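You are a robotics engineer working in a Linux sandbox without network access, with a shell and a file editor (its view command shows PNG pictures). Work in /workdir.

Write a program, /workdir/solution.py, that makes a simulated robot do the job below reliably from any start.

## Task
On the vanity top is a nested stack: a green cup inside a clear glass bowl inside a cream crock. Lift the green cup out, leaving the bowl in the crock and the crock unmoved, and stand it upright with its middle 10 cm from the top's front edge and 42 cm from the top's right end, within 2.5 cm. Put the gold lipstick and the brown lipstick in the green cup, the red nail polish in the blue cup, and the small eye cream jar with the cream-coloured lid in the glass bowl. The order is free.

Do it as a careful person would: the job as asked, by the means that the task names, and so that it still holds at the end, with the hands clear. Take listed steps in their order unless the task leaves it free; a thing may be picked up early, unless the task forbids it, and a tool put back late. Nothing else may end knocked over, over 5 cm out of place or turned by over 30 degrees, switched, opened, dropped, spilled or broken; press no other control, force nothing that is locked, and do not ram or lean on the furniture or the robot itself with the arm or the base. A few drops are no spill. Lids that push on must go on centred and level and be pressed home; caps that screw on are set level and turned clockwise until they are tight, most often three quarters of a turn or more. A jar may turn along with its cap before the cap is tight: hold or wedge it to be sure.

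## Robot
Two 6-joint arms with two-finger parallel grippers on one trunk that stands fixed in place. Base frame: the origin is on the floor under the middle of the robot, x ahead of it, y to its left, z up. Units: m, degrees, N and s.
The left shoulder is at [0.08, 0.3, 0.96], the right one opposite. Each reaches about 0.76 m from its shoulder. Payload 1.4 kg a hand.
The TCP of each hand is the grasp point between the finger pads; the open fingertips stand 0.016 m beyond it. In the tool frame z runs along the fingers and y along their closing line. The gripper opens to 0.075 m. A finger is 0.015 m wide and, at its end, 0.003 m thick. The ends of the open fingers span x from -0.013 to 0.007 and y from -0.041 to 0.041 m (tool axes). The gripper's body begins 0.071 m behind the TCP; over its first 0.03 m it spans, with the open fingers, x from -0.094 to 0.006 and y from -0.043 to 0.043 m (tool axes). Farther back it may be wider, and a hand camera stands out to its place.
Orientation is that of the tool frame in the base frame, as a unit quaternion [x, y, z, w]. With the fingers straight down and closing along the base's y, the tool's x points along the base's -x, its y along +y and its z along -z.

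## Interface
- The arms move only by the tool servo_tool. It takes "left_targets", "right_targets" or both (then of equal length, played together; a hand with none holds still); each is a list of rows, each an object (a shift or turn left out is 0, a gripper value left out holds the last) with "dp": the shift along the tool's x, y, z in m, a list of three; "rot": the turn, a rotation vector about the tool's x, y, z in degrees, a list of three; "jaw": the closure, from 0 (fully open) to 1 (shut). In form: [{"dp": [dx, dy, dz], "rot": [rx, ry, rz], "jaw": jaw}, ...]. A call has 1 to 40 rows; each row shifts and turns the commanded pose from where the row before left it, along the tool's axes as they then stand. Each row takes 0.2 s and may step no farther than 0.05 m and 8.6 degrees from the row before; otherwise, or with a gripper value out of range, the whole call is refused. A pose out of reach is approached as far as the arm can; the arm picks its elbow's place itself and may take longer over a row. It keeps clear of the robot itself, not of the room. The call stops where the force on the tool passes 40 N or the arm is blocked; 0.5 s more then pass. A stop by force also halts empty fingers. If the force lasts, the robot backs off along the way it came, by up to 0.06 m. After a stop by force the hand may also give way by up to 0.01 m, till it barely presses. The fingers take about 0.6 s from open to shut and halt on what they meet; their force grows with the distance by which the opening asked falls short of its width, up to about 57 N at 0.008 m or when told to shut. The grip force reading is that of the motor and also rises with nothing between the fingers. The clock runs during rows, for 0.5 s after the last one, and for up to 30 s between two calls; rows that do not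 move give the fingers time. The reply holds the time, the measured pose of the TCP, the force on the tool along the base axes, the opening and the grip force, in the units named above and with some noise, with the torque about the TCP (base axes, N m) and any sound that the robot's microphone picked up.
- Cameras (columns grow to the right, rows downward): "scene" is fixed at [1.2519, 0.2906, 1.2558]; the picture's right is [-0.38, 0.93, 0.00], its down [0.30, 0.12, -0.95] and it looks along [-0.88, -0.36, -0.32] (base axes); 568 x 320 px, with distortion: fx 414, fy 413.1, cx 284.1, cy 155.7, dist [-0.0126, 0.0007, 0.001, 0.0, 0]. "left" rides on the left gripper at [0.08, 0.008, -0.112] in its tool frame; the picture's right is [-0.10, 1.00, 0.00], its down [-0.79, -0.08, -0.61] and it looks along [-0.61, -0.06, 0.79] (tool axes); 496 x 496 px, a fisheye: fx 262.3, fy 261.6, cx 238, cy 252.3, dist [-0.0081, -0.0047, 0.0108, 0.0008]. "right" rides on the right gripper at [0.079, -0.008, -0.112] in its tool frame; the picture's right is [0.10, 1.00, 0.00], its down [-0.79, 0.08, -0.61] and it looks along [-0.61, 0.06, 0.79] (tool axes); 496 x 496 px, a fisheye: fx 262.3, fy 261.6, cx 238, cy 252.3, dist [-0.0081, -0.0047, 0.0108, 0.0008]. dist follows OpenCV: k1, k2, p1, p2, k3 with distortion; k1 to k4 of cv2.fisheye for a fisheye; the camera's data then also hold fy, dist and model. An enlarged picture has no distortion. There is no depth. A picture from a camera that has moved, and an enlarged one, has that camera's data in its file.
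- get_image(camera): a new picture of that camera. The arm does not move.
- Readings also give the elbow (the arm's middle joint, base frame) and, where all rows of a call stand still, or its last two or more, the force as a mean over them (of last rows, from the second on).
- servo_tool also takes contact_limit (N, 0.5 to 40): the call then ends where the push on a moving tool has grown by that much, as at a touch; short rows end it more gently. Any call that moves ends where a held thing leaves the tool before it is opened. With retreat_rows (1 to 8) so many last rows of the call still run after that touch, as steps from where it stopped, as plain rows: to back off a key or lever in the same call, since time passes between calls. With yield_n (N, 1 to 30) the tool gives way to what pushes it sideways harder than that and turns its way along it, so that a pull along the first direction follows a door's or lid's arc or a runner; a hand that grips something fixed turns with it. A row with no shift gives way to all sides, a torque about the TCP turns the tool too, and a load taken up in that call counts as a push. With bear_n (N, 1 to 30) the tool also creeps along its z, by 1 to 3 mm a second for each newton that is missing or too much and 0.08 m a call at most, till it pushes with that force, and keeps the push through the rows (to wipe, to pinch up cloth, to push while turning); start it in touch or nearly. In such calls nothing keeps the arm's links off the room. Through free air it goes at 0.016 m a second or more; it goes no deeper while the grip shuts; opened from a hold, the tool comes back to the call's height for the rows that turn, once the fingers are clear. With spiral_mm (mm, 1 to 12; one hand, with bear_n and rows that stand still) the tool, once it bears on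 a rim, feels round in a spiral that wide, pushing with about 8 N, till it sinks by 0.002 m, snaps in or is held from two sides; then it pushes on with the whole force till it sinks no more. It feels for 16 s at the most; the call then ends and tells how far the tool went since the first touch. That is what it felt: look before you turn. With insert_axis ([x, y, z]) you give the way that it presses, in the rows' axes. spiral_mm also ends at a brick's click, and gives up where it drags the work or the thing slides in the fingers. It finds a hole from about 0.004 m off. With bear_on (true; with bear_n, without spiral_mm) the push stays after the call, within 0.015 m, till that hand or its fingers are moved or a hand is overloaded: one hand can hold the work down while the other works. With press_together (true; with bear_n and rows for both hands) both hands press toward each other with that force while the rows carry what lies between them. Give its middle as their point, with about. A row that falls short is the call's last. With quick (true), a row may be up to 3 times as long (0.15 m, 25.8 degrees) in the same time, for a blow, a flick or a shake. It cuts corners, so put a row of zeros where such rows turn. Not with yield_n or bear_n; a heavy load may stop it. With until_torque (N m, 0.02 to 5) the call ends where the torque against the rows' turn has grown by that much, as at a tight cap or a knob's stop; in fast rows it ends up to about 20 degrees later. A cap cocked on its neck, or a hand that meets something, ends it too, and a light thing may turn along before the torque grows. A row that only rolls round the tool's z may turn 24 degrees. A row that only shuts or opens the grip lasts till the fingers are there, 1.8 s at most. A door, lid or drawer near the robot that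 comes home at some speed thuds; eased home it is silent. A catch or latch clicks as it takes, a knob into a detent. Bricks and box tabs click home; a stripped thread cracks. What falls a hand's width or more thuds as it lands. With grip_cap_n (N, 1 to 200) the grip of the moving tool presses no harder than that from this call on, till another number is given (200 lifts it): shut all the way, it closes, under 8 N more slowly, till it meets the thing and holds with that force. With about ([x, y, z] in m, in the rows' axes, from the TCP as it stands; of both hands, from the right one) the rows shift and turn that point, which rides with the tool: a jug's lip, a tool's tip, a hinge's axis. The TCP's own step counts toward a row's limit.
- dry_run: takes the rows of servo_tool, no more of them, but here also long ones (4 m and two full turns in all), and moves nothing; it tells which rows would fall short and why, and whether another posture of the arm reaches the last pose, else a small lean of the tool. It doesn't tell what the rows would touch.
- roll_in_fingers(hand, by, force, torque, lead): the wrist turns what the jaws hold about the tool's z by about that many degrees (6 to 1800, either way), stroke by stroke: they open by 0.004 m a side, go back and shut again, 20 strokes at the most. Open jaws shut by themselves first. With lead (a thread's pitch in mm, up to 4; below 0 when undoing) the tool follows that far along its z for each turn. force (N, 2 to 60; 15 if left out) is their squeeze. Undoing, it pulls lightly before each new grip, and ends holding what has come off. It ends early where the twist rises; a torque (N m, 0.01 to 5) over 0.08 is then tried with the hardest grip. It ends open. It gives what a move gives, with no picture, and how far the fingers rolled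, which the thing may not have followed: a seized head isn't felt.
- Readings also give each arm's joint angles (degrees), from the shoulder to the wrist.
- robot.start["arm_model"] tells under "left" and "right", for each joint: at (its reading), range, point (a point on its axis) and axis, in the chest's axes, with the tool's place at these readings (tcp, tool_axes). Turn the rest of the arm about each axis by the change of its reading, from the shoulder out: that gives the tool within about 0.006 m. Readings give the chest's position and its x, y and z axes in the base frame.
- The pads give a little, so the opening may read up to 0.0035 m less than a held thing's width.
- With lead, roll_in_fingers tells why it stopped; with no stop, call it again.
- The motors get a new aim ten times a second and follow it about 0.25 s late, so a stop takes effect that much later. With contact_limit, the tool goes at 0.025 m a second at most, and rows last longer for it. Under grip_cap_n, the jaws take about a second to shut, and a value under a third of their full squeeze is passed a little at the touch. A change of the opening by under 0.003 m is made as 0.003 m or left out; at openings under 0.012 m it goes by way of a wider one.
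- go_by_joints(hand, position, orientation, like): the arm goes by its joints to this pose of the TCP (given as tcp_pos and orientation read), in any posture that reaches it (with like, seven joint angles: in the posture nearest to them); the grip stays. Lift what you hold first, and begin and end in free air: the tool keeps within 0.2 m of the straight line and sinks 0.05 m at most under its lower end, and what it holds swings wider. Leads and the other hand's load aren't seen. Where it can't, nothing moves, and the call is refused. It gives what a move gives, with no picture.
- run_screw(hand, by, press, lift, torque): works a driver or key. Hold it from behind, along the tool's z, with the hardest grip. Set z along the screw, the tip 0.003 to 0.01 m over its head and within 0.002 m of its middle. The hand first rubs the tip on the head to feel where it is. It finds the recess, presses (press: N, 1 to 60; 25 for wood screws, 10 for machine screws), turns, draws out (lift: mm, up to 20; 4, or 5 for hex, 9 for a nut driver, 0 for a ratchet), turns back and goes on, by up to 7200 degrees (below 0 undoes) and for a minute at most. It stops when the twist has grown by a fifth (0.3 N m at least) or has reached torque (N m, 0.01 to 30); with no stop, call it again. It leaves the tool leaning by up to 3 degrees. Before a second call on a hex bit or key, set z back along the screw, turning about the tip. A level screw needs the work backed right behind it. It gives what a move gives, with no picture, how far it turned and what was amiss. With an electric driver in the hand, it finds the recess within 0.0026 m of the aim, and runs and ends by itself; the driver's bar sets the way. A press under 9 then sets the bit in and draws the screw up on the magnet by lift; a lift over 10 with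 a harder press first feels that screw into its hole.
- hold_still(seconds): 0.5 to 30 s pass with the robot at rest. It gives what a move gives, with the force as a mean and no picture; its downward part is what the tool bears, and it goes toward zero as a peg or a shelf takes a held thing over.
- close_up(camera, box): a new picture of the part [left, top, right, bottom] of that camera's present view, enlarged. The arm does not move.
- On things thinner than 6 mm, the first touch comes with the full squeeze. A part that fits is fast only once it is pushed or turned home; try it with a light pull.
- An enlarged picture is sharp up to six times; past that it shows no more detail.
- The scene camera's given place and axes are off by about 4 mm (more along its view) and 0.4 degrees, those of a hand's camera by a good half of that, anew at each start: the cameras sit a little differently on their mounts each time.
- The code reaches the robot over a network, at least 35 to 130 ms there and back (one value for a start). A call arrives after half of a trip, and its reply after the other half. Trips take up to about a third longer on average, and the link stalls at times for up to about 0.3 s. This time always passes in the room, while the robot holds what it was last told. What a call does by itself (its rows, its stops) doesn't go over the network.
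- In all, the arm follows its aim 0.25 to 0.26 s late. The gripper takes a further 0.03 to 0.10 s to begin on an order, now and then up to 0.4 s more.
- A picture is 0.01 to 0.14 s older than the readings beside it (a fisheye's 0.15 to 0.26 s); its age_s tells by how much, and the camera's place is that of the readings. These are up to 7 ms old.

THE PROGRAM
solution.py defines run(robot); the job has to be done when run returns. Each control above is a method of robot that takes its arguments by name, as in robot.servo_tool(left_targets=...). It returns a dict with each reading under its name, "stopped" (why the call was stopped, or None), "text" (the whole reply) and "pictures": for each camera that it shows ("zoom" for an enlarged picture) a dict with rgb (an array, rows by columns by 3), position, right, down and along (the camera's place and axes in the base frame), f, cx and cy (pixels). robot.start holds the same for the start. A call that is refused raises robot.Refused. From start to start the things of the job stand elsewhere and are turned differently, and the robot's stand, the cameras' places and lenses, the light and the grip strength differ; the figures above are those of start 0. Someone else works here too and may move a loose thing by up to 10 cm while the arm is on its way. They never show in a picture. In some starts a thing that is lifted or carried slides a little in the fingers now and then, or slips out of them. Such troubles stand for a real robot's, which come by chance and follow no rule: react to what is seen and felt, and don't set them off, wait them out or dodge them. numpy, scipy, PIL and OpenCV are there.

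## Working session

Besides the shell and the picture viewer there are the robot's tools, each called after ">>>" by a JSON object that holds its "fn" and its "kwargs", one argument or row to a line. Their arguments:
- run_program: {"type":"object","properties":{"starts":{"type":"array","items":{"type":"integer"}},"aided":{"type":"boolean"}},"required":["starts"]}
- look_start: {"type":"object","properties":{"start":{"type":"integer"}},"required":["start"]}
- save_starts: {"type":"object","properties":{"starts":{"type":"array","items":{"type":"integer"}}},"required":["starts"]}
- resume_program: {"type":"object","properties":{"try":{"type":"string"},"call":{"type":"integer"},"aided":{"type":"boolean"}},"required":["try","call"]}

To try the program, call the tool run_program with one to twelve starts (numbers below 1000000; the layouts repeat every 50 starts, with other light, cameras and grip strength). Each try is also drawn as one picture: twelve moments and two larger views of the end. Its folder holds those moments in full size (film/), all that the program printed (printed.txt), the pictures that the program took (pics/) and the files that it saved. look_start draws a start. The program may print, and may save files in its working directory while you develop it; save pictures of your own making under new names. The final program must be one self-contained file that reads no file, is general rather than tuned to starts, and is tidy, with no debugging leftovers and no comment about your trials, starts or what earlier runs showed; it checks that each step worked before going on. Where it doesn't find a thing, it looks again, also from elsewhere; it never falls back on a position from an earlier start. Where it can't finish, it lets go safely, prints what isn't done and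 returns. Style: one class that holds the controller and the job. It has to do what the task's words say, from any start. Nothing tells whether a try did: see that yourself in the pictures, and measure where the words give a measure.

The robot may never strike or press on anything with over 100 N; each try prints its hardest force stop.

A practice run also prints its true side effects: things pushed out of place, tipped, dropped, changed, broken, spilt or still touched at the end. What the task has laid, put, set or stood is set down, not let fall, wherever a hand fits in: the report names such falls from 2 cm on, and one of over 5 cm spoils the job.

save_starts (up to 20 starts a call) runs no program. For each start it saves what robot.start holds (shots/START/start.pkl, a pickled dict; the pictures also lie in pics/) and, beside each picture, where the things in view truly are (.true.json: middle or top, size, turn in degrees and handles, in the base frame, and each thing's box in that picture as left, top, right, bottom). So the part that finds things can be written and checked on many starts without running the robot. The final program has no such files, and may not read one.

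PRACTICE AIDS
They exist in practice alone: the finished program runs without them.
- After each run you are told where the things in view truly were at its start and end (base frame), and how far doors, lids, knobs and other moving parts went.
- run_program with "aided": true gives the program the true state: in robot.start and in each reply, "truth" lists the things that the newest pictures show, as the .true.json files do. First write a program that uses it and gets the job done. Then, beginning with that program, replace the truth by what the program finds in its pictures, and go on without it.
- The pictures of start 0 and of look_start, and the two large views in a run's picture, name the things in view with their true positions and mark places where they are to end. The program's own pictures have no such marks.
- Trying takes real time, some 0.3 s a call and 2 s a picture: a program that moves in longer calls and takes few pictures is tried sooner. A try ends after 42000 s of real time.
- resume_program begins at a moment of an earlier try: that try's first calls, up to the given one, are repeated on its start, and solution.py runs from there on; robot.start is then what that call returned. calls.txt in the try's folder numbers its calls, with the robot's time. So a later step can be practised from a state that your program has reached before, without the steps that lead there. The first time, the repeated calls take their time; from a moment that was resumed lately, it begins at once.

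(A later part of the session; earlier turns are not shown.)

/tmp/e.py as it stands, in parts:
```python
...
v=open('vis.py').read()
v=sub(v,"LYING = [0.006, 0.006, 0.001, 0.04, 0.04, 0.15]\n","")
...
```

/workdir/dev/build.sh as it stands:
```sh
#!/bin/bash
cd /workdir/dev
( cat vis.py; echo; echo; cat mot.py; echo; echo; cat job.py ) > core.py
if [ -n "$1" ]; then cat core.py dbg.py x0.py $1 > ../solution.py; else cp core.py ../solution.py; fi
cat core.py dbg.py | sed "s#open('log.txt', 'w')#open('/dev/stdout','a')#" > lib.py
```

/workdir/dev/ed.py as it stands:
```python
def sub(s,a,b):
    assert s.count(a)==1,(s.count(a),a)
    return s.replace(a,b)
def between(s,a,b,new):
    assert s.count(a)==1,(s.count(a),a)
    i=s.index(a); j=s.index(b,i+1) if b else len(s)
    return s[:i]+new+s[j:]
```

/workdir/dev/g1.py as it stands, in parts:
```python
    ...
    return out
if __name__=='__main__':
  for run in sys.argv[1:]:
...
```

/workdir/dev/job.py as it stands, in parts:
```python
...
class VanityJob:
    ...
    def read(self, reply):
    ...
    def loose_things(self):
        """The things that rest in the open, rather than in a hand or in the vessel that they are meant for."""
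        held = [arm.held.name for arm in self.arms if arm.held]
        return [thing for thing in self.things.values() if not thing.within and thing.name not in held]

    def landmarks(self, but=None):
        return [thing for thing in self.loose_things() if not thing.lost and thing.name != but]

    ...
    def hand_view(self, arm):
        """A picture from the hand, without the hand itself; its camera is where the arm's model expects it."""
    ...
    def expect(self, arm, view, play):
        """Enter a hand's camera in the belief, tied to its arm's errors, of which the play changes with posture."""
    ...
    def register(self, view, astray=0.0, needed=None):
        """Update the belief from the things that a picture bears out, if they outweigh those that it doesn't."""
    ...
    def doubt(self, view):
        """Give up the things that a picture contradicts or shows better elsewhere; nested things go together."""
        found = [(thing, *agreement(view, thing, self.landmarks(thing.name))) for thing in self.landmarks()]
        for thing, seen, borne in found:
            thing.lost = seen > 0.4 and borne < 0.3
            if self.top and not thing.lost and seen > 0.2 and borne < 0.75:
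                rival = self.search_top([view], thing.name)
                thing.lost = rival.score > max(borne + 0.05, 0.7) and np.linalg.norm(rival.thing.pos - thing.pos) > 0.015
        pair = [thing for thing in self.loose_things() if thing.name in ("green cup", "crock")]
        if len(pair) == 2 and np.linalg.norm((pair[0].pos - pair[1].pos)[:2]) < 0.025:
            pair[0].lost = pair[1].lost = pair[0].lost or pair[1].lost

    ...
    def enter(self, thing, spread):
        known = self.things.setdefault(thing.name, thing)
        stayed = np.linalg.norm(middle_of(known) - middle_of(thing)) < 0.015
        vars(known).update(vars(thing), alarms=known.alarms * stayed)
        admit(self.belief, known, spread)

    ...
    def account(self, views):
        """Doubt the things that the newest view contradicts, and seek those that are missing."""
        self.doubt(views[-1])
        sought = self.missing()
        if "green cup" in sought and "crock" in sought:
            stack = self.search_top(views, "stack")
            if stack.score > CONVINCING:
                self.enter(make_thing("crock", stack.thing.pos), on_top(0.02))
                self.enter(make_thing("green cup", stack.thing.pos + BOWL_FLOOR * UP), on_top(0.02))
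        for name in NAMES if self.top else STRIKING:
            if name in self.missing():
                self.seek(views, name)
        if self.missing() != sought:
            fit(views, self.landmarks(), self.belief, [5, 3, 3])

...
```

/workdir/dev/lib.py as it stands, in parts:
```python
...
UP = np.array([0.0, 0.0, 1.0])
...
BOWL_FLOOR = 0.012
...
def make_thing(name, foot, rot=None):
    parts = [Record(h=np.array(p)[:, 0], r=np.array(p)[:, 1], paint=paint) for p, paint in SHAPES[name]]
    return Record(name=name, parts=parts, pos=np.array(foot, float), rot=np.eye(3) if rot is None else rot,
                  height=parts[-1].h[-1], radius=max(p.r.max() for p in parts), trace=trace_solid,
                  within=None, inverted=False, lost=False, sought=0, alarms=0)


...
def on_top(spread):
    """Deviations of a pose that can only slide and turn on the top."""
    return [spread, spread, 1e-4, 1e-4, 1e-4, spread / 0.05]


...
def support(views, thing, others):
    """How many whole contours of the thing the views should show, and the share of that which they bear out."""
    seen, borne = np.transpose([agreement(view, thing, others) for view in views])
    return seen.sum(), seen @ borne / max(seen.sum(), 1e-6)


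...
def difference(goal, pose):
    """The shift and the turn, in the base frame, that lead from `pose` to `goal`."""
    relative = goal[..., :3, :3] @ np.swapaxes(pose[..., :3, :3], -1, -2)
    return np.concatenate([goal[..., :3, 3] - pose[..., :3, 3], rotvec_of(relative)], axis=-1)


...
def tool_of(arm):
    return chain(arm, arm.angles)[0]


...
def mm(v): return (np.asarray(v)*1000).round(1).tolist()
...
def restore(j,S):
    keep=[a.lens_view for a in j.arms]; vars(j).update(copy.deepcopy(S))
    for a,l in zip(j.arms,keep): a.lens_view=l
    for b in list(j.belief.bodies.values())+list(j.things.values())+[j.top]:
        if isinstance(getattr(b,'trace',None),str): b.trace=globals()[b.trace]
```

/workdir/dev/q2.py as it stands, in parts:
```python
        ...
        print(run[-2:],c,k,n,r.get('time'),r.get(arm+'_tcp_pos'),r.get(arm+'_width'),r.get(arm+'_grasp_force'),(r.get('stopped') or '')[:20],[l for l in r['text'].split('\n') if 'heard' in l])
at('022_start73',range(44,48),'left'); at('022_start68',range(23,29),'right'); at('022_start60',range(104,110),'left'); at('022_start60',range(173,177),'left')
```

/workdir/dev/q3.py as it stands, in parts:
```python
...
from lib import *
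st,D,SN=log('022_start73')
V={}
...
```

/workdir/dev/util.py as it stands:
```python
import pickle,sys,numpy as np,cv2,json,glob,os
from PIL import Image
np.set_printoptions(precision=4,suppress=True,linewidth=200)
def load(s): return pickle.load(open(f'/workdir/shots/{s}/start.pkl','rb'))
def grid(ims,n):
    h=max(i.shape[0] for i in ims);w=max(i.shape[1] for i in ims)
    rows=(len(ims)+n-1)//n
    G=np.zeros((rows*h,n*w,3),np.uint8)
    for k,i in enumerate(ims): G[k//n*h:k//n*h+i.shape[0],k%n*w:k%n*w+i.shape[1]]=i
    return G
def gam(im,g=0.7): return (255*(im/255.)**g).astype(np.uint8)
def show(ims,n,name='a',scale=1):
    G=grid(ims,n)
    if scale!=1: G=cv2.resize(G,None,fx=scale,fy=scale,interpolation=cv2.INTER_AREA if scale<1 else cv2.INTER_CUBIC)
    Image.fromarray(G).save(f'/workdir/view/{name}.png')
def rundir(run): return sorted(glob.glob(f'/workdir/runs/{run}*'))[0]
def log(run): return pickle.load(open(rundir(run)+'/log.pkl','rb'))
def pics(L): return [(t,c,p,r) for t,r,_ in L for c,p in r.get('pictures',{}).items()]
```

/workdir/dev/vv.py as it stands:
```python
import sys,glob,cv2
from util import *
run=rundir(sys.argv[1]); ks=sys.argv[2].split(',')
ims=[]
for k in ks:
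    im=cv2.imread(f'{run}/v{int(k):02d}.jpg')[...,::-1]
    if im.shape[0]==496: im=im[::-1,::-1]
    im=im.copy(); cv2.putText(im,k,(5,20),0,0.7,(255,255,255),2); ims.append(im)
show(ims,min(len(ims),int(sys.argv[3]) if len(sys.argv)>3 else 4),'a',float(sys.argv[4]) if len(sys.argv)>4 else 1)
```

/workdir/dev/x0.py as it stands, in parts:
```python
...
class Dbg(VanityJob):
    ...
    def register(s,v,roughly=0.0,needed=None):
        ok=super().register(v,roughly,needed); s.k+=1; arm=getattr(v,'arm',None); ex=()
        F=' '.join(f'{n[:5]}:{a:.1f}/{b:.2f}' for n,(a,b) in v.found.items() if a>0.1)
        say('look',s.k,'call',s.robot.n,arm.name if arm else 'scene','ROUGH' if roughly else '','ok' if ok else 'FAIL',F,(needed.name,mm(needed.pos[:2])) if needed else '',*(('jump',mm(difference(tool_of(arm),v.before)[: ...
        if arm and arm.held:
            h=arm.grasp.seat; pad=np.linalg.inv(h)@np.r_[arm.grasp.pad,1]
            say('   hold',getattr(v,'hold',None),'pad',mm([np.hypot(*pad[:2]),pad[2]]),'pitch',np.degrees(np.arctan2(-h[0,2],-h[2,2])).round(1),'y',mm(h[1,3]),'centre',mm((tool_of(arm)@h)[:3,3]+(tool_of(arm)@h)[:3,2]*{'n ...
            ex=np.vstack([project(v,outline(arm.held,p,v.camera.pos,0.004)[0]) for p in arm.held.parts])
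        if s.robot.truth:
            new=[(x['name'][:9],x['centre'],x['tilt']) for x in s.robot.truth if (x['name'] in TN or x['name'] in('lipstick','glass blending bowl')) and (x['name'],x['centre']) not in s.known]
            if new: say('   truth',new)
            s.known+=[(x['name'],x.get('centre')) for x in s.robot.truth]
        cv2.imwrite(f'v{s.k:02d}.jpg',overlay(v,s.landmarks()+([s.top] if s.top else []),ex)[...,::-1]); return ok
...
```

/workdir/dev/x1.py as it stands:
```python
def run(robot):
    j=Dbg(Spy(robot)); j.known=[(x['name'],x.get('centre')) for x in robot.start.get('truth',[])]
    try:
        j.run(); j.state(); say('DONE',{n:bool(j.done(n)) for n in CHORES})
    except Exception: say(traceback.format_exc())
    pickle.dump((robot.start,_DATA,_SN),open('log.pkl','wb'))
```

>>> {"fn": "run_program", "kwargs": {
  "starts": [60,68,73,100,101,102,103,104],
  "aided": true
}}

```text
start 60: the program ran to its end; ended at 419 s after 180 calls; force stops 0; side effects: none; picture: runs/023_start60/film.png
truly, at the start (base frame, m): tumbler middle [0.707, -0.028, 0.92], turned -135.0 degrees; right vanity top top [0.714, 0.007, 0.86], turned -135.0 degrees; eye cream jar middle [0.594, 0.057, 0.878], turned -135.0 degrees; glass blending bowl middle [0.707, -0.028, 0.892], turned -135.0 degrees; lipstick middle [0.636, 0.127, 0.893], turned -135.0 degrees; nail polish bottle middle [0.46, -0.049, 0.878], turned -135.0 degrees; rinse cup middle [0.571, -0.141, 0.908], turned -171.0 degrees; lipstick middle [0.516, 0.007, 0.893], turned -135.0 degrees; nail polish cap middle [0.46, -0.05, 0.913], turned -135.0 degrees; lipstick cap middle [0.636, 0.127, 0.91], turned -135.0 degrees; eye cream jar lid middle [0.594, 0.057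, 0.893], turned -135.0 degrees; lipstick cap middle [0.516, 0.007, 0.91], turned -135.0 degrees; right vanity drawer middle [0.638, -0.034, 0.705], slid to 0.0 (shut 0.0, open 0.328); salt crock middle [0.707, -0.028, 0.898], turned -135.0 degrees; right tip-out tray middle [0.805, 0.348, 0.717], turned to -0.0 degrees (shut 0.0, open 40.0)
truly, at the end (base frame, m): tumbler middle [0.735, 0.192, 0.908], turned -123.0 degrees; right vanity top top [0.714, 0.007, 0.86], turned -135.0 degrees; eye cream jar middle [0.708, -0.027, 0.895], turned -146.0 degrees; glass blending bowl middle [0.707, -0.028, 0.891], turned -135.0 degrees; nail polish bottle middle [0.578, -0.14, 0.909], turned 115.0 degrees; rinse cup middle [0.569, -0.142, 0.908], turned -172.0 degrees; nail polish cap middle [0.557, -0.145, 0.881], turned 115.0 degrees; lipstick cap middle [0.716, 0.196, 0.942], turned -130.0 degrees; folded bath towel middle [0.461, -0.815, 1.064], turned -136.0 degrees; folded bath towel middle [0.457, -0.81, 1.161], turned -133.0 degrees
truly, parts that move: right vanity drawer slides from 0 (shut) to 328 (open) mm: 0 at the start, 0 to 0 on the way, 0 at the end; right tip-out tray turns from 0 (shut) to 40 (open) degrees: -0 at the start, -0 to -0 on the way, -0 at the end; room spray button slides from 0 (shut) to 3 (open) mm: -0 at the start, -0 to -0 on the way, -0 at the end; detangler spray button slides from 0 (shut) to 6 (open) mm: -0 at the start, -0 to -0 on the way, -0 at the end; curl mist spray button slides from 0 (shut) to 6 (open) mm: -0 at the start, -0 to -0 on the way, -0 at the end
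Mishap: the right arm stopped: stopped in row 3 (right hand): the held thing left the tool; the commanded pose is now the measured one.

start 68: the program ran to its end; ended at 321 s after 140 calls; force stops 0; side effects: none; picture: runs/023_start68/film.png
truly, at the start (base frame, m): tumbler middle [0.707, -0.028, 0.92], turned -135.0 degrees; right vanity top top [0.714, 0.007, 0.86], turned -135.0 degrees; eye cream jar middle [0.594, 0.057, 0.878], turned -135.0 degrees; glass blending bowl middle [0.707, -0.028, 0.892], turned -135.0 degrees; lipstick middle [0.636, 0.127, 0.893], turned -135.0 degrees; nail polish bottle middle [0.46, -0.049, 0.878], turned -135.0 degrees; rinse cup middle [0.567, -0.127, 0.908], turned -129.0 degrees; lipstick middle [0.516, 0.007, 0.893], turned -135.0 degrees; nail polish cap middle [0.46, -0.05, 0.913], turned -135.0 degrees; lipstick cap middle [0.636, 0.127, 0.91], turned -135.0 degrees; eye cream jar lid middle [0.594, 0.057, 0.893], turned -135.0 degrees; lipstick cap middle [0.516, 0.007, 0.91], turned -135.0 degrees; right vanity drawer middle [0.638, -0.034, 0.705], slid to 0.0 (shut 0.0, open 0.328); salt crock middle [0.707, -0.028, 0.898], turned -135.0 degrees; right tip-out tray middle [0.805, 0.348, 0.717], turned to -0.0 degrees (shut 0.0, open 40.0)
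truly, at the end (base frame, m): tumbler middle [0.736, 0.184, 0.908], turned -124.0 degrees; right vanity top top [0.714, 0.007, 0.86], turned -135.0 degrees; eye cream jar middle [0.708, -0.027, 0.896], turned -163.0 degrees; glass blending bowl middle [0.707, -0.028, 0.891], turned -135.0 degrees; rinse cup middle [0.567, -0.127, 0.908], turned -129.0 degrees; lipstick cap middle [0.719, 0.177, 0.942], turned -128.0 degrees; folded bath towel middle [0.461, -0.815, 1.064], turned -136.0 degrees; folded bath towel middle [0.457, -0.81, 1.161], turned -133.0 degrees
truly, parts that move: right vanity drawer slides from 0 (shut) to 328 (open) mm: 0 at the start, 0 to 0 on the way, 0 at the end; right tip-out tray turns from 0 (shut) to 40 (open) degrees: -0 at the start, -0 to -0 on the way, -0 at the end; room spray button slides from 0 (shut) to 3 (open) mm: -0 at the start, -0 to -0 on the way, -0 at the end; detangler spray button slides from 0 (shut) to 6 (open) mm: -0 at the start, -0 to -0 on the way, -0 at the end; curl mist spray button slides from 0 (shut) to 6 (open) mm: -0 at the start, -0 to -0 on the way, -0 at the end

start 73: the program ran to its end; ended at 373 s after 166 calls; force stops 0; side effects: none; picture: runs/023_start73/film.png
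truly, at the start (base frame, m): tumbler middle [0.672, -0.064, 0.92], turned -135.0 degrees; right vanity top top [0.679, -0.028, 0.86], turned -135.0 degrees; eye cream jar middle [0.559, 0.021, 0.878], turned -135.0 degrees; glass blending bowl middle [0.672, -0.064, 0.892], turned -135.0 degrees; lipstick middle [0.601, 0.092, 0.893], turned -135.0 degrees; nail polish bottle middle [0.424, -0.085, 0.878], turned -135.0 degrees; rinse cup middle [0.505, -0.15, 0.908], turned 88.0 degrees; lipstick middle [0.481, -0.028, 0.893], turned -135.0 degrees; nail polish cap middle [0.424, -0.085, 0.913], turned -135.0 degrees; lipstick cap middle [0.481, -0.028, 0.91], turned -135.0 degrees; lipstick cap middle [0.601, 0.092, 0.91], turned -135.0 degrees; eye cream jar lid middle [0.559, 0.021, 0.893], turned -135.0 degrees; right vanity drawer middle [0.603, -0.069, 0.705], slid to 0.0 (shut 0.0, open 0.328); salt crock middle [0.672, -0.064, 0.898], turned -135.0 degrees; right tip-out tray middle [0.769, 0.313, 0.717], turned to -0.0 degrees (shut 0.0, open 40.0); room spray middle [0.819, -0.284, 0.981], turned -175.0 degrees
truly, at the end (base frame, m): tumbler middle [0.694, 0.157, 0.908], turned -128.0 degrees; right vanity top top [0.679, -0.028, 0.86], turned -135.0 degrees; eye cream jar middle [0.671, -0.063, 0.896], turned -169.0 degrees; glass blending bowl middle [0.672, -0.064, 0.892], turned -135.0 degrees; rinse cup middle [0.5, -0.153, 0.908], turned 87.0 degrees; lipstick middle [0.697, 0.15, 0.925], turned -95.0 degrees; lipstick cap middle [0.677, 0.164, 0.942], turned -123.0 degrees; lipstick cap middle [0.69, 0.145, 0.94], turned -95.0 degrees
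truly, parts that move: right vanity drawer slides from 0 (shut) to 328 (open) mm: 0 at the start, 0 to 0 on the way, 0 at the end; right tip-out tray turns from 0 (shut) to 40 (open) degrees: -0 at the start, -0 to -0 on the way, -0 at the end; room spray button slides from 0 (shut) to 3 (open) mm: -0 at the start, -0 to -0 on the way, -0 at the end; detangler spray button slides from 0 (shut) to 6 (open) mm: -0 at the start, -0 to -0 on the way, -0 at the end; curl mist spray button slides from 0 (shut) to 6 (open) mm: -0 at the start, -0 to -0 on the way, -0 at the end
Mishap: the right arm stopped: stopped in row 4 (right hand): the held thing left the tool; the commanded pose is now the measured one.

start 100: the program ran to its end; ended at 324 s after 139 calls; force stops 0; side effects: none; picture: runs/023_start100/film.png
truly, at the start (base frame, m): tumbler middle [0.636, -0.099, 0.92], turned -135.0 degrees; right vanity top top [0.643, -0.064, 0.86], turned -135.0 degrees; eye cream jar middle [0.523, -0.014, 0.878], turned -135.0 degrees; glass blending bowl middle [0.636, -0.099, 0.892], turned -135.0 degrees; lipstick middle [0.566, 0.057, 0.893], turned -135.0 degrees; nail polish bottle middle [0.389, -0.12, 0.878], turned -135.0 degrees; rinse cup middle [0.512, -0.192, 0.908], turned 76.0 degrees; lipstick middle [0.445, -0.064, 0.893], turned -135.0 degrees; nail polish cap middle [0.389, -0.12, 0.913], turned -135.0 degrees; lipstick cap middle [0.445, -0.064, 0.91], turned -135.0 degrees; lipstick cap middle [0.566, 0.057, 0.91], turned -135.0 degrees; eye cream jar lid middle [0.523, -0.014, 0.893], turned -135.0 degrees; salt crock middle [0.636, -0.099, 0.898], turned -135.0 degrees; right vanity drawer middle [0.568, -0.105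, 0.705], slid to 0.0 (shut 0.0, open 0.328); right tip-out tray middle [0.734, 0.277, 0.717], turned to -0.0 degrees (shut 0.0, open 40.0); room spray middle [0.783, -0.32, 0.981], turned -175.0 degrees
truly, at the end (base frame, m): tumbler middle [0.665, 0.113, 0.908], turned -132.0 degrees; right vanity top top [0.643, -0.064, 0.86], turned -135.0 degrees; eye cream jar middle [0.636, -0.098, 0.898], turned -161.0 degrees; glass blending bowl middle [0.636, -0.099, 0.891], turned -135.0 degrees; lipstick middle [0.673, 0.109, 0.919], turned -123.0 degrees; rinse cup middle [0.512, -0.192, 0.908], turned 76.0 degrees; lipstick cap middle [0.646, 0.123, 0.947], turned -124.0 degrees; eye cream jar lid middle [0.637, -0.098, 0.913], turned -161.0 degrees; room spray button middle [0.783, -0.32, 1.114], slid to -0.0 (shut 0.0, open 0.003); salt crock middle [0.636, -0.099, 0.898], turned -135.0 degrees
truly, parts that move: right vanity drawer slides from 0 (shut) to 328 (open) mm: 0 at the start, 0 to 0 on the way, 0 at the end; right tip-out tray turns from 0 (shut) to 40 (open) degrees: -0 at the start, -0 to -0 on the way, -0 at the end; room spray button slides from 0 (shut) to 3 (open) mm: -0 at the start, -0 to -0 on the way, -0 at the end; detangler spray button slides from 0 (shut) to 6 (open) mm: -0 at the start, -0 to -0 on the way, -0 at the end; curl mist spray button slides from 0 (shut) to 6 (open) mm: -0 at the start, -0 to -0 on the way, -0 at the end

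start 101: the program ran to its end; ended at 322 s after 110 calls; force stops 0; side effects: none; picture: runs/023_start101/film.png
truly, at the start (base frame, m): tumbler middle [0.672, -0.064, 0.92], turned -135.0 degrees; right vanity top top [0.679, -0.028, 0.86], turned -135.0 degrees; eye cream jar middle [0.559, 0.021, 0.878], turned -135.0 degrees; glass blending bowl middle [0.672, -0.064, 0.892], turned -135.0 degrees; lipstick middle [0.601, 0.092, 0.893], turned -135.0 degrees; nail polish bottle middle [0.424, -0.085, 0.878], turned -135.0 degrees; rinse cup middle [0.523, -0.183, 0.908], turned 101.0 degrees; lipstick middle [0.481, -0.028, 0.893], turned -135.0 degrees; nail polish cap middle [0.424, -0.085, 0.913], turned -135.0 degrees; lipstick cap middle [0.481, -0.028, 0.91], turned -135.0 degrees; lipstick cap middle [0.601, 0.092, 0.91], turned -135.0 degrees; eye cream jar lid middle [0.559, 0.021, 0.893], turned -135.0 degrees; right vanity drawer middle [0.603, -0.069, 0.705], slid to 0.0 (shut 0.0, open 0.328); salt crock middle [0.672, -0.064, 0.898], turned -135.0 degrees; right tip-out tray middle [0.769, 0.313, 0.717], turned to -0.0 degrees (shut 0.0, open 40.0); room spray middle [0.819, -0.284, 0.981], turned -175.0 degrees
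truly, at the end (base frame, m): tumbler middle [0.675, -0.061, 0.93], turned -132.0 degrees; right vanity top top [0.679, -0.028, 0.86], turned -135.0 degrees; eye cream jar middle [0.559, 0.021, 0.878], turned -135.0 degrees; glass blending bowl middle [0.672, -0.064, 0.891], turned -135.0 degrees; lipstick middle [0.601, 0.092, 0.893], turned -135.0 degrees; rinse cup middle [0.518, -0.184, 0.908], turned 101.0 degrees; lipstick middle [0.481, -0.028, 0.893], turned -135.0 degrees; lipstick cap middle [0.481, -0.028, 0.91], turned -135.0 degrees; lipstick cap middle [0.601, 0.092, 0.91], turned -135.0 degrees
truly, parts that move: right vanity drawer slides from 0 (shut) to 328 (open) mm: 0 at the start, 0 to 0 on the way, 0 at the end; right tip-out tray turns from 0 (shut) to 40 (open) degrees: -0 at the start, -0 to -0 on the way, -0 at the end; room spray button slides from 0 (shut) to 3 (open) mm: -0 at the start, -0 to -0 on the way, -0 at the end; detangler spray button slides from 0 (shut) to 6 (open) mm: -0 at the start, -0 to -0 on the way, -0 at the end; curl mist spray button slides from 0 (shut) to 6 (open) mm: -0 at the start, -0 to -0 on the way, -0 at the end
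Mishap: the green cup is not where it was.
Mishap: the left arm stopped: stopped in row 8 (left hand): the held thing left the tool; the commanded pose is now the measured one.
Mishap: the crock is not where it was.
Mishap: the green cup is not where it was.
Mishap: the green cup is not where it was.
Mishap: the green cup is not where it was.
Mishap: the green cup is not where it was.
Mishap: the green cup is not where it was.
Not done: the green cup is not at its place.
Not done: the gold lipstick is not in the green cup.
Not done: the brown lipstick is not in the green cup.
Not done: the jar is not in the glass bowl.

start 102: the program ran to its end; ended at 347 s after 143 calls; force stops 0; side effects: none; picture: runs/023_start102/film.png
truly, at the start (base frame, m): tumbler middle [0.601, -0.134, 0.92], turned -135.0 degrees; right vanity top top [0.608, -0.099, 0.86], turned -135.0 degrees; eye cream jar middle [0.488, -0.049, 0.878], turned -135.0 degrees; lipstick middle [0.53, 0.021, 0.893], turned -135.0 degrees; nail polish bottle middle [0.354, -0.156, 0.878], turned -135.0 degrees; rinse cup middle [0.469, -0.234, 0.908], turned 22.0 degrees; lipstick middle [0.41, -0.099, 0.893], turned -135.0 degrees; nail polish cap middle [0.354, -0.156, 0.913], turned -135.0 degrees; lipstick cap middle [0.41, -0.099, 0.91], turned -135.0 degrees; eye cream jar lid middle [0.488, -0.049, 0.893], turned -135.0 degrees; lipstick cap middle [0.53, 0.021, 0.91], turned -135.0 degrees; right vanity drawer middle [0.532, -0.14, 0.705], slid to 0.0 (shut 0.0, open 0.328); salt crock middle [0.601, -0.134, 0.898], turned -135.0 degrees; right tip-out tray middle [0.698, 0.242, 0.717], turned to -0.0 degrees (shut 0.0, open 40.0)
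truly, at the end (base frame, m): tumbler middle [0.628, 0.081, 0.908], turned -123.0 degrees; right vanity top top [0.608, -0.099, 0.86], turned -135.0 degrees; eye cream jar middle [0.599, -0.137, 0.901], turned -165.0 degrees; glass blending bowl middle [0.601, -0.134, 0.891], turned -135.0 degrees; lipstick middle [0.631, 0.072, 0.919], turned -143.0 degrees; rinse cup middle [0.465, -0.234, 0.908], turned 23.0 degrees; eye cream jar lid middle [0.596, -0.139, 0.915], turned -165.0 degrees; salt crock middle [0.601, -0.134, 0.898], turned -135.0 degrees; room spray button middle [0.748, -0.355, 1.114], slid to -0.0 (shut 0.0, open 0.003); room spray middle [0.748, -0.355, 0.981], turned -175.0 degrees; lipstick cap middle [0.616, 0.098, 0.945], turned -134.0 degrees; detangler spray button middle [0.785, -0.293, 1.108], slid to -0.0 (shut 0.0, open 0.006)
truly, parts that move: right vanity drawer slides from 0 (shut) to 328 (open) mm: 0 at the start, 0 to 0 on the way, 0 at the end; right tip-out tray turns from 0 (shut) to 40 (open) degrees: -0 at the start, -0 to -0 on the way, -0 at the end; room spray button slides from 0 (shut) to 3 (open) mm: -0 at the start, -0 to -0 on the way, -0 at the end; detangler spray button slides from 0 (shut) to 6 (open) mm: -0 at the start, -0 to -0 on the way, -0 at the end; curl mist spray button slides from 0 (shut) to 6 (open) mm: -0 at the start, -0 to -0 on the way, -0 at the end

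start 103: the program ran to its end; ended at 328 s after 139 calls; force stops 0; side effects: none; picture: runs/023_start103/film.png
truly, at the start (base frame, m): tumbler middle [0.636, -0.099, 0.92], turned -135.0 degrees; right vanity top top [0.643, -0.064, 0.86], turned -135.0 degrees; eye cream jar middle [0.523, -0.014, 0.878], turned -135.0 degrees; lipstick middle [0.566, 0.057, 0.893], turned -135.0 degrees; nail polish bottle middle [0.389, -0.12, 0.878], turned -135.0 degrees; rinse cup middle [0.495, -0.18, 0.908], turned 15.0 degrees; lipstick middle [0.445, -0.064, 0.893], turned -135.0 degrees; nail polish cap middle [0.389, -0.12, 0.913], turned -135.0 degrees; lipstick cap middle [0.445, -0.064, 0.91], turned -135.0 degrees; lipstick cap middle [0.566, 0.057, 0.91], turned -135.0 degrees; eye cream jar lid middle [0.523, -0.014, 0.893], turned -135.0 degrees; salt crock middle [0.636, -0.099, 0.898], turned -135.0 degrees; right vanity drawer middle [0.568, -0.105, 0.705], slid to 0.0 (shut 0.0, open 0.328); right tip-out tray middle [0.734, 0.277, 0.717], turned to -0.0 degrees (shut 0.0, open 40.0); room spray middle [0.783, -0.32, 0.981], turned -175.0 degrees; detangler spray middle [0.82, -0.257, 0.974], turned -110.0 degrees
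truly, at the end (base frame, m): tumbler middle [0.663, 0.115, 0.908], turned -94.0 degrees; right vanity top top [0.643, -0.064, 0.86], turned -135.0 degrees; eye cream jar middle [0.634, -0.099, 0.897], turned -177.0 degrees; glass blending bowl middle [0.636, -0.099, 0.891], turned -135.0 degrees; rinse cup middle [0.496, -0.18, 0.908], turned 15.0 degrees; lipstick middle [0.668, 0.114, 0.926], turned -109.0 degrees; eye cream jar lid middle [0.631, -0.099, 0.912], turned -177.0 degrees; lipstick cap middle [0.645, 0.121, 0.942], turned -125.0 degrees; room spray button middle [0.783, -0.32, 1.114], slid to -0.0 (shut 0.0, open 0.003); salt crock middle [0.636, -0.099, 0.898], turned -135.0 degrees; room spray middle [0.783, -0.32, 0.981], turned -175.0 degrees; lipstick cap middle [0.665, 0.115, 0.943], turned -109.0 degrees
truly, parts that move: right vanity drawer slides from 0 (shut) to 328 (open) mm: 0 at the start, 0 to 0 on the way, 0 at the end; right tip-out tray turns from 0 (shut) to 40 (open) degrees: -0 at the start, -0 to -0 on the way, -0 at the end; room spray button slides from 0 (shut) to 3 (open) mm: -0 at the start, -0 to -0 on the way, -0 at the end; detangler spray button slides from 0 (shut) to 6 (open) mm: -0 at the start, -0 to -0 on the way, -0 at the end; curl mist spray button slides from 0 (shut) to 6 (open) mm: -0 at the start, -0 to -0 on the way, -0 at the end

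start 104: the program ran to its end; ended at 325 s after 134 calls; force stops 0; side effects: none; picture: runs/023_start104/film.png
truly, at the start (base frame, m): tumbler middle [0.636, -0.099, 0.92], turned -135.0 degrees; right vanity top top [0.643, -0.064, 0.86], turned -135.0 degrees; eye cream jar middle [0.523, -0.014, 0.878], turned -135.0 degrees; glass blending bowl middle [0.636, -0.099, 0.892], turned -135.0 degrees; lipstick middle [0.566, 0.057, 0.893], turned -135.0 degrees; nail polish bottle middle [0.389, -0.12, 0.878], turned -135.0 degrees; rinse cup middle [0.477, -0.194, 0.908], turned 157.0 degrees; lipstick middle [0.445, -0.064, 0.893], turned -135.0 degrees; nail polish cap middle [0.389, -0.12, 0.913], turned -135.0 degrees; lipstick cap middle [0.445, -0.064, 0.91], turned -135.0 degrees; lipstick cap middle [0.566, 0.057, 0.91], turned -135.0 degrees; salt crock middle [0.636, -0.099, 0.898], turned -135.0 degrees; eye cream jar lid middle [0.523, -0.014, 0.893], turned -135.0 degrees; right vanity drawer middle [0.568, -0.105, 0.705], slid to 0.0 (shut 0.0, open 0.328); right tip-out tray middle [0.734, 0.277, 0.717], turned to -0.0 degrees (shut 0.0, open 40.0); room spray middle [0.783, -0.32, 0.981], turned -175.0 degrees
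truly, at the end (base frame, m): tumbler middle [0.665, 0.117, 0.908], turned -95.0 degrees; right vanity top top [0.643, -0.064, 0.86], turned -135.0 degrees; eye cream jar middle [0.635, -0.101, 0.9], turned -163.0 degrees; glass blending bowl middle [0.636, -0.099, 0.891], turned -135.0 degrees; lipstick middle [0.662, 0.109, 0.922], turned -123.0 degrees; rinse cup middle [0.477, -0.194, 0.908], turned 157.0 degrees; lipstick middle [0.664, 0.131, 0.924], turned -95.0 degrees; eye cream jar lid middle [0.633, -0.103, 0.915], turned -163.0 degrees; lipstick cap middle [0.657, 0.131, 0.939], turned -95.0 degrees; salt crock middle [0.636, -0.099, 0.898], turned -135.0 degrees; room spray button middle [0.783, -0.32, 1.114], slid to -0.0 (shut 0.0, open 0.003); room spray middle [0.783, -0.32, 0.981], turned -175.0 degrees
truly, parts that move: right vanity drawer slides from 0 (shut) to 328 (open) mm: 0 at the start, 0 to 0 on the way, 0 at the end; right tip-out tray turns from 0 (shut) to 40 (open) degrees: -0 at the start, -0 to -0 on the way, -0 at the end; room spray button slides from 0 (shut) to 3 (open) mm: -0 at the start, -0 to -0 on the way, -0 at the end; detangler spray button slides from 0 (shut) to 6 (open) mm: -0 at the start, -0 to -0 on the way, -0 at the end; curl mist spray button slides from 0 (shut) to 6 (open) mm: -0 at the start, -0 to -0 on the way, -0 at the end
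```

```bash
cd /workdir; grep -v "^ settle\|^  drive\|^  jaws" runs/023_start101/log.txt | cut -c1-200 | awk '/^PLAN green/{f=1} f' | grep -v "^MAP" | head -42; cd dev; python vv.py 023_start101 11,12,18,19,20,21,22,23 4 0.75
```

```text
PLAN green cup left 14.1 [66.     0.077  0.     0.    10.   ] 0.6 [ 0.     0.     0.    -0.003  0.   ] 1.1 s
look 11 call 44 left  ok crock:0.8/0.57 green:0.5/0.44 blue :0.1/0.57 jar:0.2/0.22 ('green cup', [672.6, -65.7]) jump [-1.7, -0.9, -5.0]
MISHAP pick call 44 the green cup is not where it was
look 12 call 47 left  ok crock:1.0/0.64 blue :1.0/0.95 gold :0.4/1.00 brown:0.9/0.80 jar:0.5/0.79  jump [3.7, 1.2, 1.4]
DOUBT ['crock']
account 1 [('crock', [671.1, -62.4, 860.0], 0, None, [0.84, 0.86]), ('green cup', [670.9, -63.4, 872.0], 0, None, [0.62, 0.96])] missing [] 0.4 s
PLAN green cup left 12.3 [70.     0.077  0.     0.    10.   ] 1.0 [ 0.     0.     0.    -0.003  0.   ] 1.1 s
look 13 call 50 left  ok crock:1.0/0.90 green:0.4/1.00 blue :0.7/0.94 gold :0.1/0.08 jar:0.3/0.43 ('green cup', [671.7, -66.4]) jump [0.3, 1.4, -7.6]
look 14 call 52 left  ok crock:1.0/0.95 green:0.4/0.96 blue :0.5/0.87 ('green cup', [672.5, -66.9]) jump [0.0, -0.0, -3.1]
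   !! 56 stopped in row 8 (left hand): the held thing left the tool; the commanded pose is now the measured one ['time: 144.1', 'stopped in row 8 (left hand): the held thing left the tool; the command
MISHAP pick call 56 the left arm stopped: stopped in row 8 (left hand): the held thing left the tool; the commanded pose is now the measured one
look 15 call 61 left  ok crock:1.0/0.75 blue :1.0/0.92 gold :0.4/1.00 brown:1.0/0.69 jar:0.5/0.94  jump [2.2, 1.5, 2.3]
   truth [('tumbler', [0.674, -0.062, 0.933], 11)]
DOUBT ['crock']
account 1 [('crock', [671.0, -62.9, 860.0], 0, None, [1.0, 0.77])] missing ['green cup'] 0.6 s
look 16 call 63 scene  ok crock:1.0/0.90 blue :0.9/0.91 gold :0.7/0.98 brown:1.0/1.00 jar:0.4/1.00 
DOUBT ['crock']
account 2 [('crock', [671.4, -63.6, 860.0], 0, None, [1.67, 0.91]), ('green cup', [676.4, -63.9, 872.0], 0, None, [1.18, 0.36])] missing [] 0.4 s
PLAN green cup left 15.6 [70.     0.077 -0.     0.    10.   ] 1.0 [ 0.     0.     0.    -0.003  0.   ] 1.1 s
look 17 call 66 left  ok crock:1.0/0.94 green:0.4/0.07 blue :0.6/0.94 gold :0.1/0.62 jar:0.3/0.48 ('green cup', [676.5, -64.0]) jump [-0.4, 1.2, -5.5]
   truth [('tumbler', [0.674, -0.062, 0.932], 11)]
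DOUBT ['crock', 'green cup']
MISHAP pick call 66 the crock is not where it was
look 18 call 69 left  ok blue :1.0/0.96 gold :0.4/1.00 brown:0.8/0.83 jar:0.5/0.88  jump [1.6, 1.6, 3.2]
account 1 [('crock', [671.8, -63.4, 860.0], 0, None, [1.0, 0.76])] missing ['green cup'] 0.4 s
look 19 call 71 scene  ok crock:1.0/0.90 blue :0.9/0.97 gold :0.7/1.00 brown:1.0/1.00 jar:0.4/1.00 
DOUBT ['crock']
account 2 [('crock', [671.5, -63.4, 860.0], 0, None, [1.67, 0.91]), ('green cup', [676.5, -64.0, 872.0], 0, None, [1.18, 0.32])] missing [] 0.4 s
PLAN green cup left 16.5 [70.     0.077 -0.     0.    10.   ] 1.0 [ 0.     0.     0.    -0.003  0.   ] 1.0 s
look 20 call 74 left  ok crock:1.0/0.94 green:0.4/0.09 blue :0.6/0.96 jar:0.2/0.46 ('green cup', [676.5, -64.1]) jump [-0.4, 0.5, -5.0]
DOUBT ['crock', 'green cup']
MISHAP pick call 74 the green cup is not where it was
look 21 call 77 left  ok blue :1.0/0.94 gold :0.3/1.00 brown:0.7/0.96 jar:0.7/0.88  jump [1.5, 0.9, 2.1]
   truth [('tumbler', [0.674, -0.061, 0.931], 12), ('glass ble', [0.672, -0.064, 0.891], 0)]
account 1 [('crock', [671.5, -63.7, 860.0], 0, None, [1.0, 0.74])] missing ['green cup'] 0.4 s
look 22 call 79 scene  ok crock:1.0/0.89 blue :0.9/0.97 gold :0.7/0.99 brown:1.0/1.00 jar:0.4/1.00 
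DOUBT ['crock']
account 2 [('crock', [671.4, -63.7, 860.0], 0, None, [1.67, 0.89]), ('green cup', [676.1, -64.3, 872.0], 0, None, [1.18, 0.36])] missing [] 0.4 s
PLAN green cup left 16.0 [70.     0.077 -0.     0.    10.   ] 1.0 [ 0.     0.     0.    -0.003  0.   ] 1.1 s
look 23 call 82 left  ok crock:1.0/0.93 green:0.4/0.05 blue :0.6/0.89 jar:0.3/0.96 ('green cup', [676.2, -64.4]) jump [-0.3, 0.7, -5.2]
DOUBT ['crock', 'green cup']
MISHAP pick call 82 the green cup is not where it was
```

View /workdir/view/a.png

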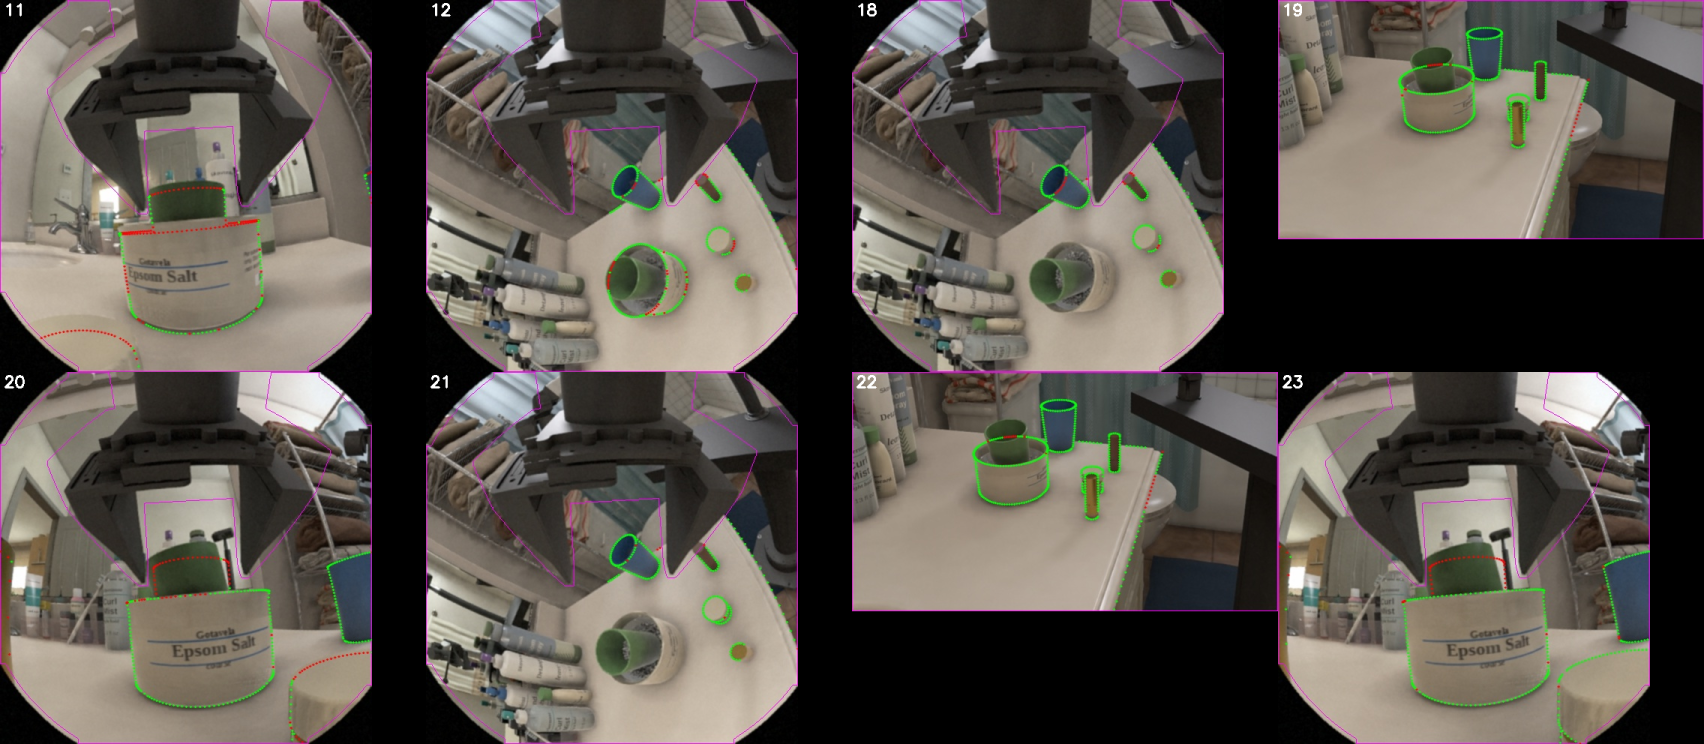

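```bash
cd /workdir/dev; python - <<'E'
from ed import *
s=open('job.py').read()
s=sub(s,'''        pair = [thing for thing in self.loose_things() if thing.name in ("green cup", "crock")]
''','''        pair = [thing for thing, _, _ in found if thing.name in ("green cup", "crock")]
''')
s=sub(s,'''                self.enter(make_thing("green cup", stack.thing.pos + BOWL_FLOOR * UP), on_top(0.02))
''','''                cup = make_thing("green cup", stack.thing.pos + BOWL_FLOOR * UP)
                if not self.tries[cup.name] or support(views, cup, self.landmarks())[1] > 0.75:
                    self.enter(cup, on_top(0.02))
''')
open('job.py','w').write(s)
E
./build.sh x1.py; cat > q4.py <<'E'
from util import *
from lib import *
import re
def replay(run,k):
    st,D,SN=log(run); S=[s for s in SN if s[0]==k][0]
    class R:
        start=st; Refused=KeyError
        def get_image(s,**kw): return D[S[2]][2]
        close_up=get_image
    j=VanityJob(R()); restore(j,S[3]); return j,j.arms[S[1]=='right']
if __name__=='__main__':
  for run,k in (('023_start101',11),('022_start60',11),('022_start73',11)):
    for play,astray in ((0,0),(0,0.05),(0.01,0),(0.01,0.05),(0.02,0),(0.02,0.05),(0.02,0.1)):
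        j,arm=replay(run,k); v=j.hand_view(arm); b=tool_of(arm); n=j.things['green cup']
        if play: j.expect(arm,v,play)
        ok=j.register(v,astray,n); d=difference(tool_of(arm),b)
        print(run,play,astray,ok,' '.join(f'{n[:5]}:{a:.1f}/{b:.2f}' for n,(a,b) in v.found.items() if a>0.1),mm(d[:3]),np.degrees(d[3:]).round(1),mm(n.pos[:2]))
E
python q4.py; grep -h -A3 "^PLAN green" ../runs/02[23]*/log.txt | grep -c . ; for d in ../runs/02[23]*; do echo -n "${d: -8} "; awk '/^PLAN green/{f=1} f&&/^look/{print; exit}' $d/log.txt | sed 's/.*left *//;s/(.*)//' | cut -c1-120; done
```

```text
023_start101 0 0 True crock:0.8/0.57 green:0.5/0.44 blue :0.1/0.57 jar:0.2/0.22 [-1.7, -0.9, -5.0] [ 0.9  1.  -0.9] [672.6, -65.7]
023_start101 0 0.05 True crock:1.0/0.94 green:0.5/0.97 blue :0.2/0.80 jar:0.2/0.88 [0.7, -2.0, -10.8] [ 0.1  0.5 -1. ] [674.3, -66.7]
023_start101 0.01 0 True crock:0.8/0.57 green:0.5/0.44 blue :0.1/0.59 jar:0.2/0.22 [-1.8, -0.9, -5.1] [ 0.8  1.  -0.9] [672.5, -65.7]
023_start101 0.01 0.05 True crock:1.0/0.93 green:0.5/1.00 blue :0.1/0.86 jar:0.2/0.88 [0.8, -2.1, -10.8] [ 0.   0.4 -1.1] [674.3, -66.9]
023_start101 0.02 0 True crock:0.8/0.58 green:0.5/0.45 blue :0.1/0.59 jar:0.2/0.23 [-1.6, -0.7, -5.3] [ 0.8  1.1 -1.1] [672.6, -65.6]
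023_start101 0.02 0.05 True crock:1.0/0.93 green:0.5/0.97 blue :0.1/0.86 jar:0.2/0.89 [1.0, -2.3, -10.9] [-0.   0.3 -1.4] [674.5, -67.3]
023_start101 0.02 0.1 True crock:1.0/0.94 green:0.5/0.97 blue :0.2/0.79 jar:0.2/0.89 [1.0, -2.4, -10.9] [-0.1  0.3 -1.4] [674.5, -67.4]
022_start60 0 0 False crock:1.0/0.44 green:0.4/0.06 blue :0.2/0.49 gold :0.2/0.03 jar:0.3/0.84 [0.0, 0.0, 0.0] [0. 0. 0.] [704.9, -28.1]
022_start60 0 0.05 False crock:1.0/0.31 green:0.3/0.71 blue :0.3/0.53 gold :0.2/0.20 jar:0.3/0.74 [0.0, 0.0, 0.0] [0. 0. 0.] [704.9, -28.1]
022_start60 0.01 0 False crock:1.0/0.35 green:0.4/0.06 blue :0.3/0.50 gold :0.2/0.17 jar:0.3/0.78 [0.0, 0.0, -0.0] [ 0.  0. -0.] [704.9, -28.1]
022_start60 0.01 0.05 False crock:1.0/0.26 green:0.3/0.69 blue :0.3/0.53 gold :0.2/0.21 jar:0.3/0.73 [0.0, 0.0, -0.0] [ 0.  0. -0.] [704.9, -28.1]
022_start60 0.02 0 False crock:1.0/0.34 green:0.4/0.06 blue :0.3/0.50 gold :0.2/0.16 jar:0.3/0.80 [0.0, 0.0, -0.0] [ 0.  0. -0.] [704.9, -28.1]
022_start60 0.02 0.05 False crock:1.0/0.27 green:0.3/0.69 blue :0.3/0.51 gold :0.2/0.19 jar:0.3/0.71 [0.0, 0.0, -0.0] [ 0.  0. -0.] [704.9, -28.1]
022_start60 0.02 0.1 True crock:0.9/0.85 green:0.3/0.81 blue :0.3/0.96 gold :0.2/1.00 jar:0.4/0.89 [-2.9, -4.0, -16.5] [ 0.2  0.5 -0.3] [708.7, -29.6]
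022_start73 0 0 True crock:0.8/0.74 green:0.5/0.90 jar:0.2/0.43 [0.2, 0.3, -6.7] [ 1.2  1.5 -0.3] [672.6, -66.9]
022_start73 0 0.05 True crock:0.8/0.86 green:0.5/0.95 jar:0.2/0.43 [-1.4, 0.3, -8.0] [ 1.1  0.7 -0.5] [672.9, -68.0]
022_start73 0.01 0 True crock:0.8/0.74 green:0.5/0.89 jar:0.2/0.43 [0.2, 0.2, -6.9] [ 1.2  1.5 -0.3] [672.8, -67.1]
022_start73 0.01 0.05 True crock:1.0/0.90 green:0.5/1.00 jar:0.2/0.68 [-1.1, -0.7, -8.8] [-0.1 -0.1 -0.1] [673.9, -69.2]
022_start73 0.02 0 True crock:0.8/0.80 green:0.5/0.85 jar:0.2/0.35 [0.2, 0.6, -6.8] [ 1.4  1.7 -0.7] [672.5, -66.8]
022_start73 0.02 0.05 True crock:0.8/0.88 green:0.5/0.95 jar:0.2/0.49 [-0.7, 1.0, -8.1] [ 1.2  0.6 -1.4] [673.4, -68.1]
022_start73 0.02 0.1 True crock:0.8/0.88 green:0.5/0.95 jar:0.2/0.49 [-0.7, 1.0, -8.1] [ 1.2  0.6 -1.4] [673.4, -68.1]
124
_start60 FAIL crock:1.0/0.44 green:0.4/0.06 blue :0.2/0.49 gold :0.2/0.03 jar:0.3/0.84  jump [0.0, 0.0, 0.0]
_start68 ok crock:0.8/0.77 green:0.5/0.92 blue :0.4/0.63 jar:0.2/0.22  jump [0.8, -1.9, -8.2]
_start73 ok crock:0.8/0.74 green:0.5/0.90 jar:0.2/0.43  jump [0.2, 0.3, -6.7]
_start77 ok crock:0.8/0.82 green:0.5/0.96 blue :0.4/0.74 jar:0.2/0.91  jump [-2.3, -2.5, -3.9]
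_start79 ok crock:0.8/0.78 green:0.5/0.92 blue :0.4/0.60 jar:0.2/0.38  jump [0.3, 4.1, -6.9]
_start82 ok crock:0.8/0.85 green:0.5/0.96 blue :0.6/0.72 jar:0.2/0.89  jump [1.8, 2.3, -1.8]
_start84 ok crock:1.0/0.86 green:0.5/1.00 jar:0.2/0.90  jump [5.5, 4.1, -7.7]
_start85 ok crock:0.8/0.86 green:0.5/0.93 blue :0.4/0.80 jar:0.2/0.93  jump [-0.1, 0.2, -5.3]
start100 ok crock:0.8/0.88 green:0.5/1.00 blue :0.5/0.75 jar:0.2/0.29  jump [3.3, -1.7, -7.5]
start101 ok crock:0.8/0.57 green:0.5/0.44 blue :0.1/0.57 jar:0.2/0.22  jump [-1.7, -0.9, -5.0]
start102 look 11 call 40 right  ok crock:0.8/0.89 green:0.5/0.85 blue :0.3/0.30 gold :0.5/1.00 jar:0.6/0.93  jump [-1.1, 3.4, -4.
start103 look 11 call 41 right  ok crock:1.0/0.95 green:0.4/0.97 blue :0.3/0.76 gold :0.4/0.91 jar:0.4/0.97  jump [-0.1, 5.0, -4.
start104 look 11 call 42 right  ok crock:1.0/0.91 green:0.4/1.00 gold :0.4/0.98 jar:0.4/0.99  jump [0.8, 5.3, -3.6]
_start60 FAIL crock:0.8/0.35 green:0.5/0.12 blue :0.4/0.44 jar:0.2/0.19  jump [0.0, 0.0, 0.0]
_start68 ok crock:0.8/0.70 green:0.5/1.00 blue :0.4/0.64 jar:0.2/0.22  jump [0.8, -2.1, -8.3]
_start73 ok crock:0.8/0.78 green:0.5/0.93 jar:0.2/0.46  jump [-0.2, 0.8, -6.4]
```

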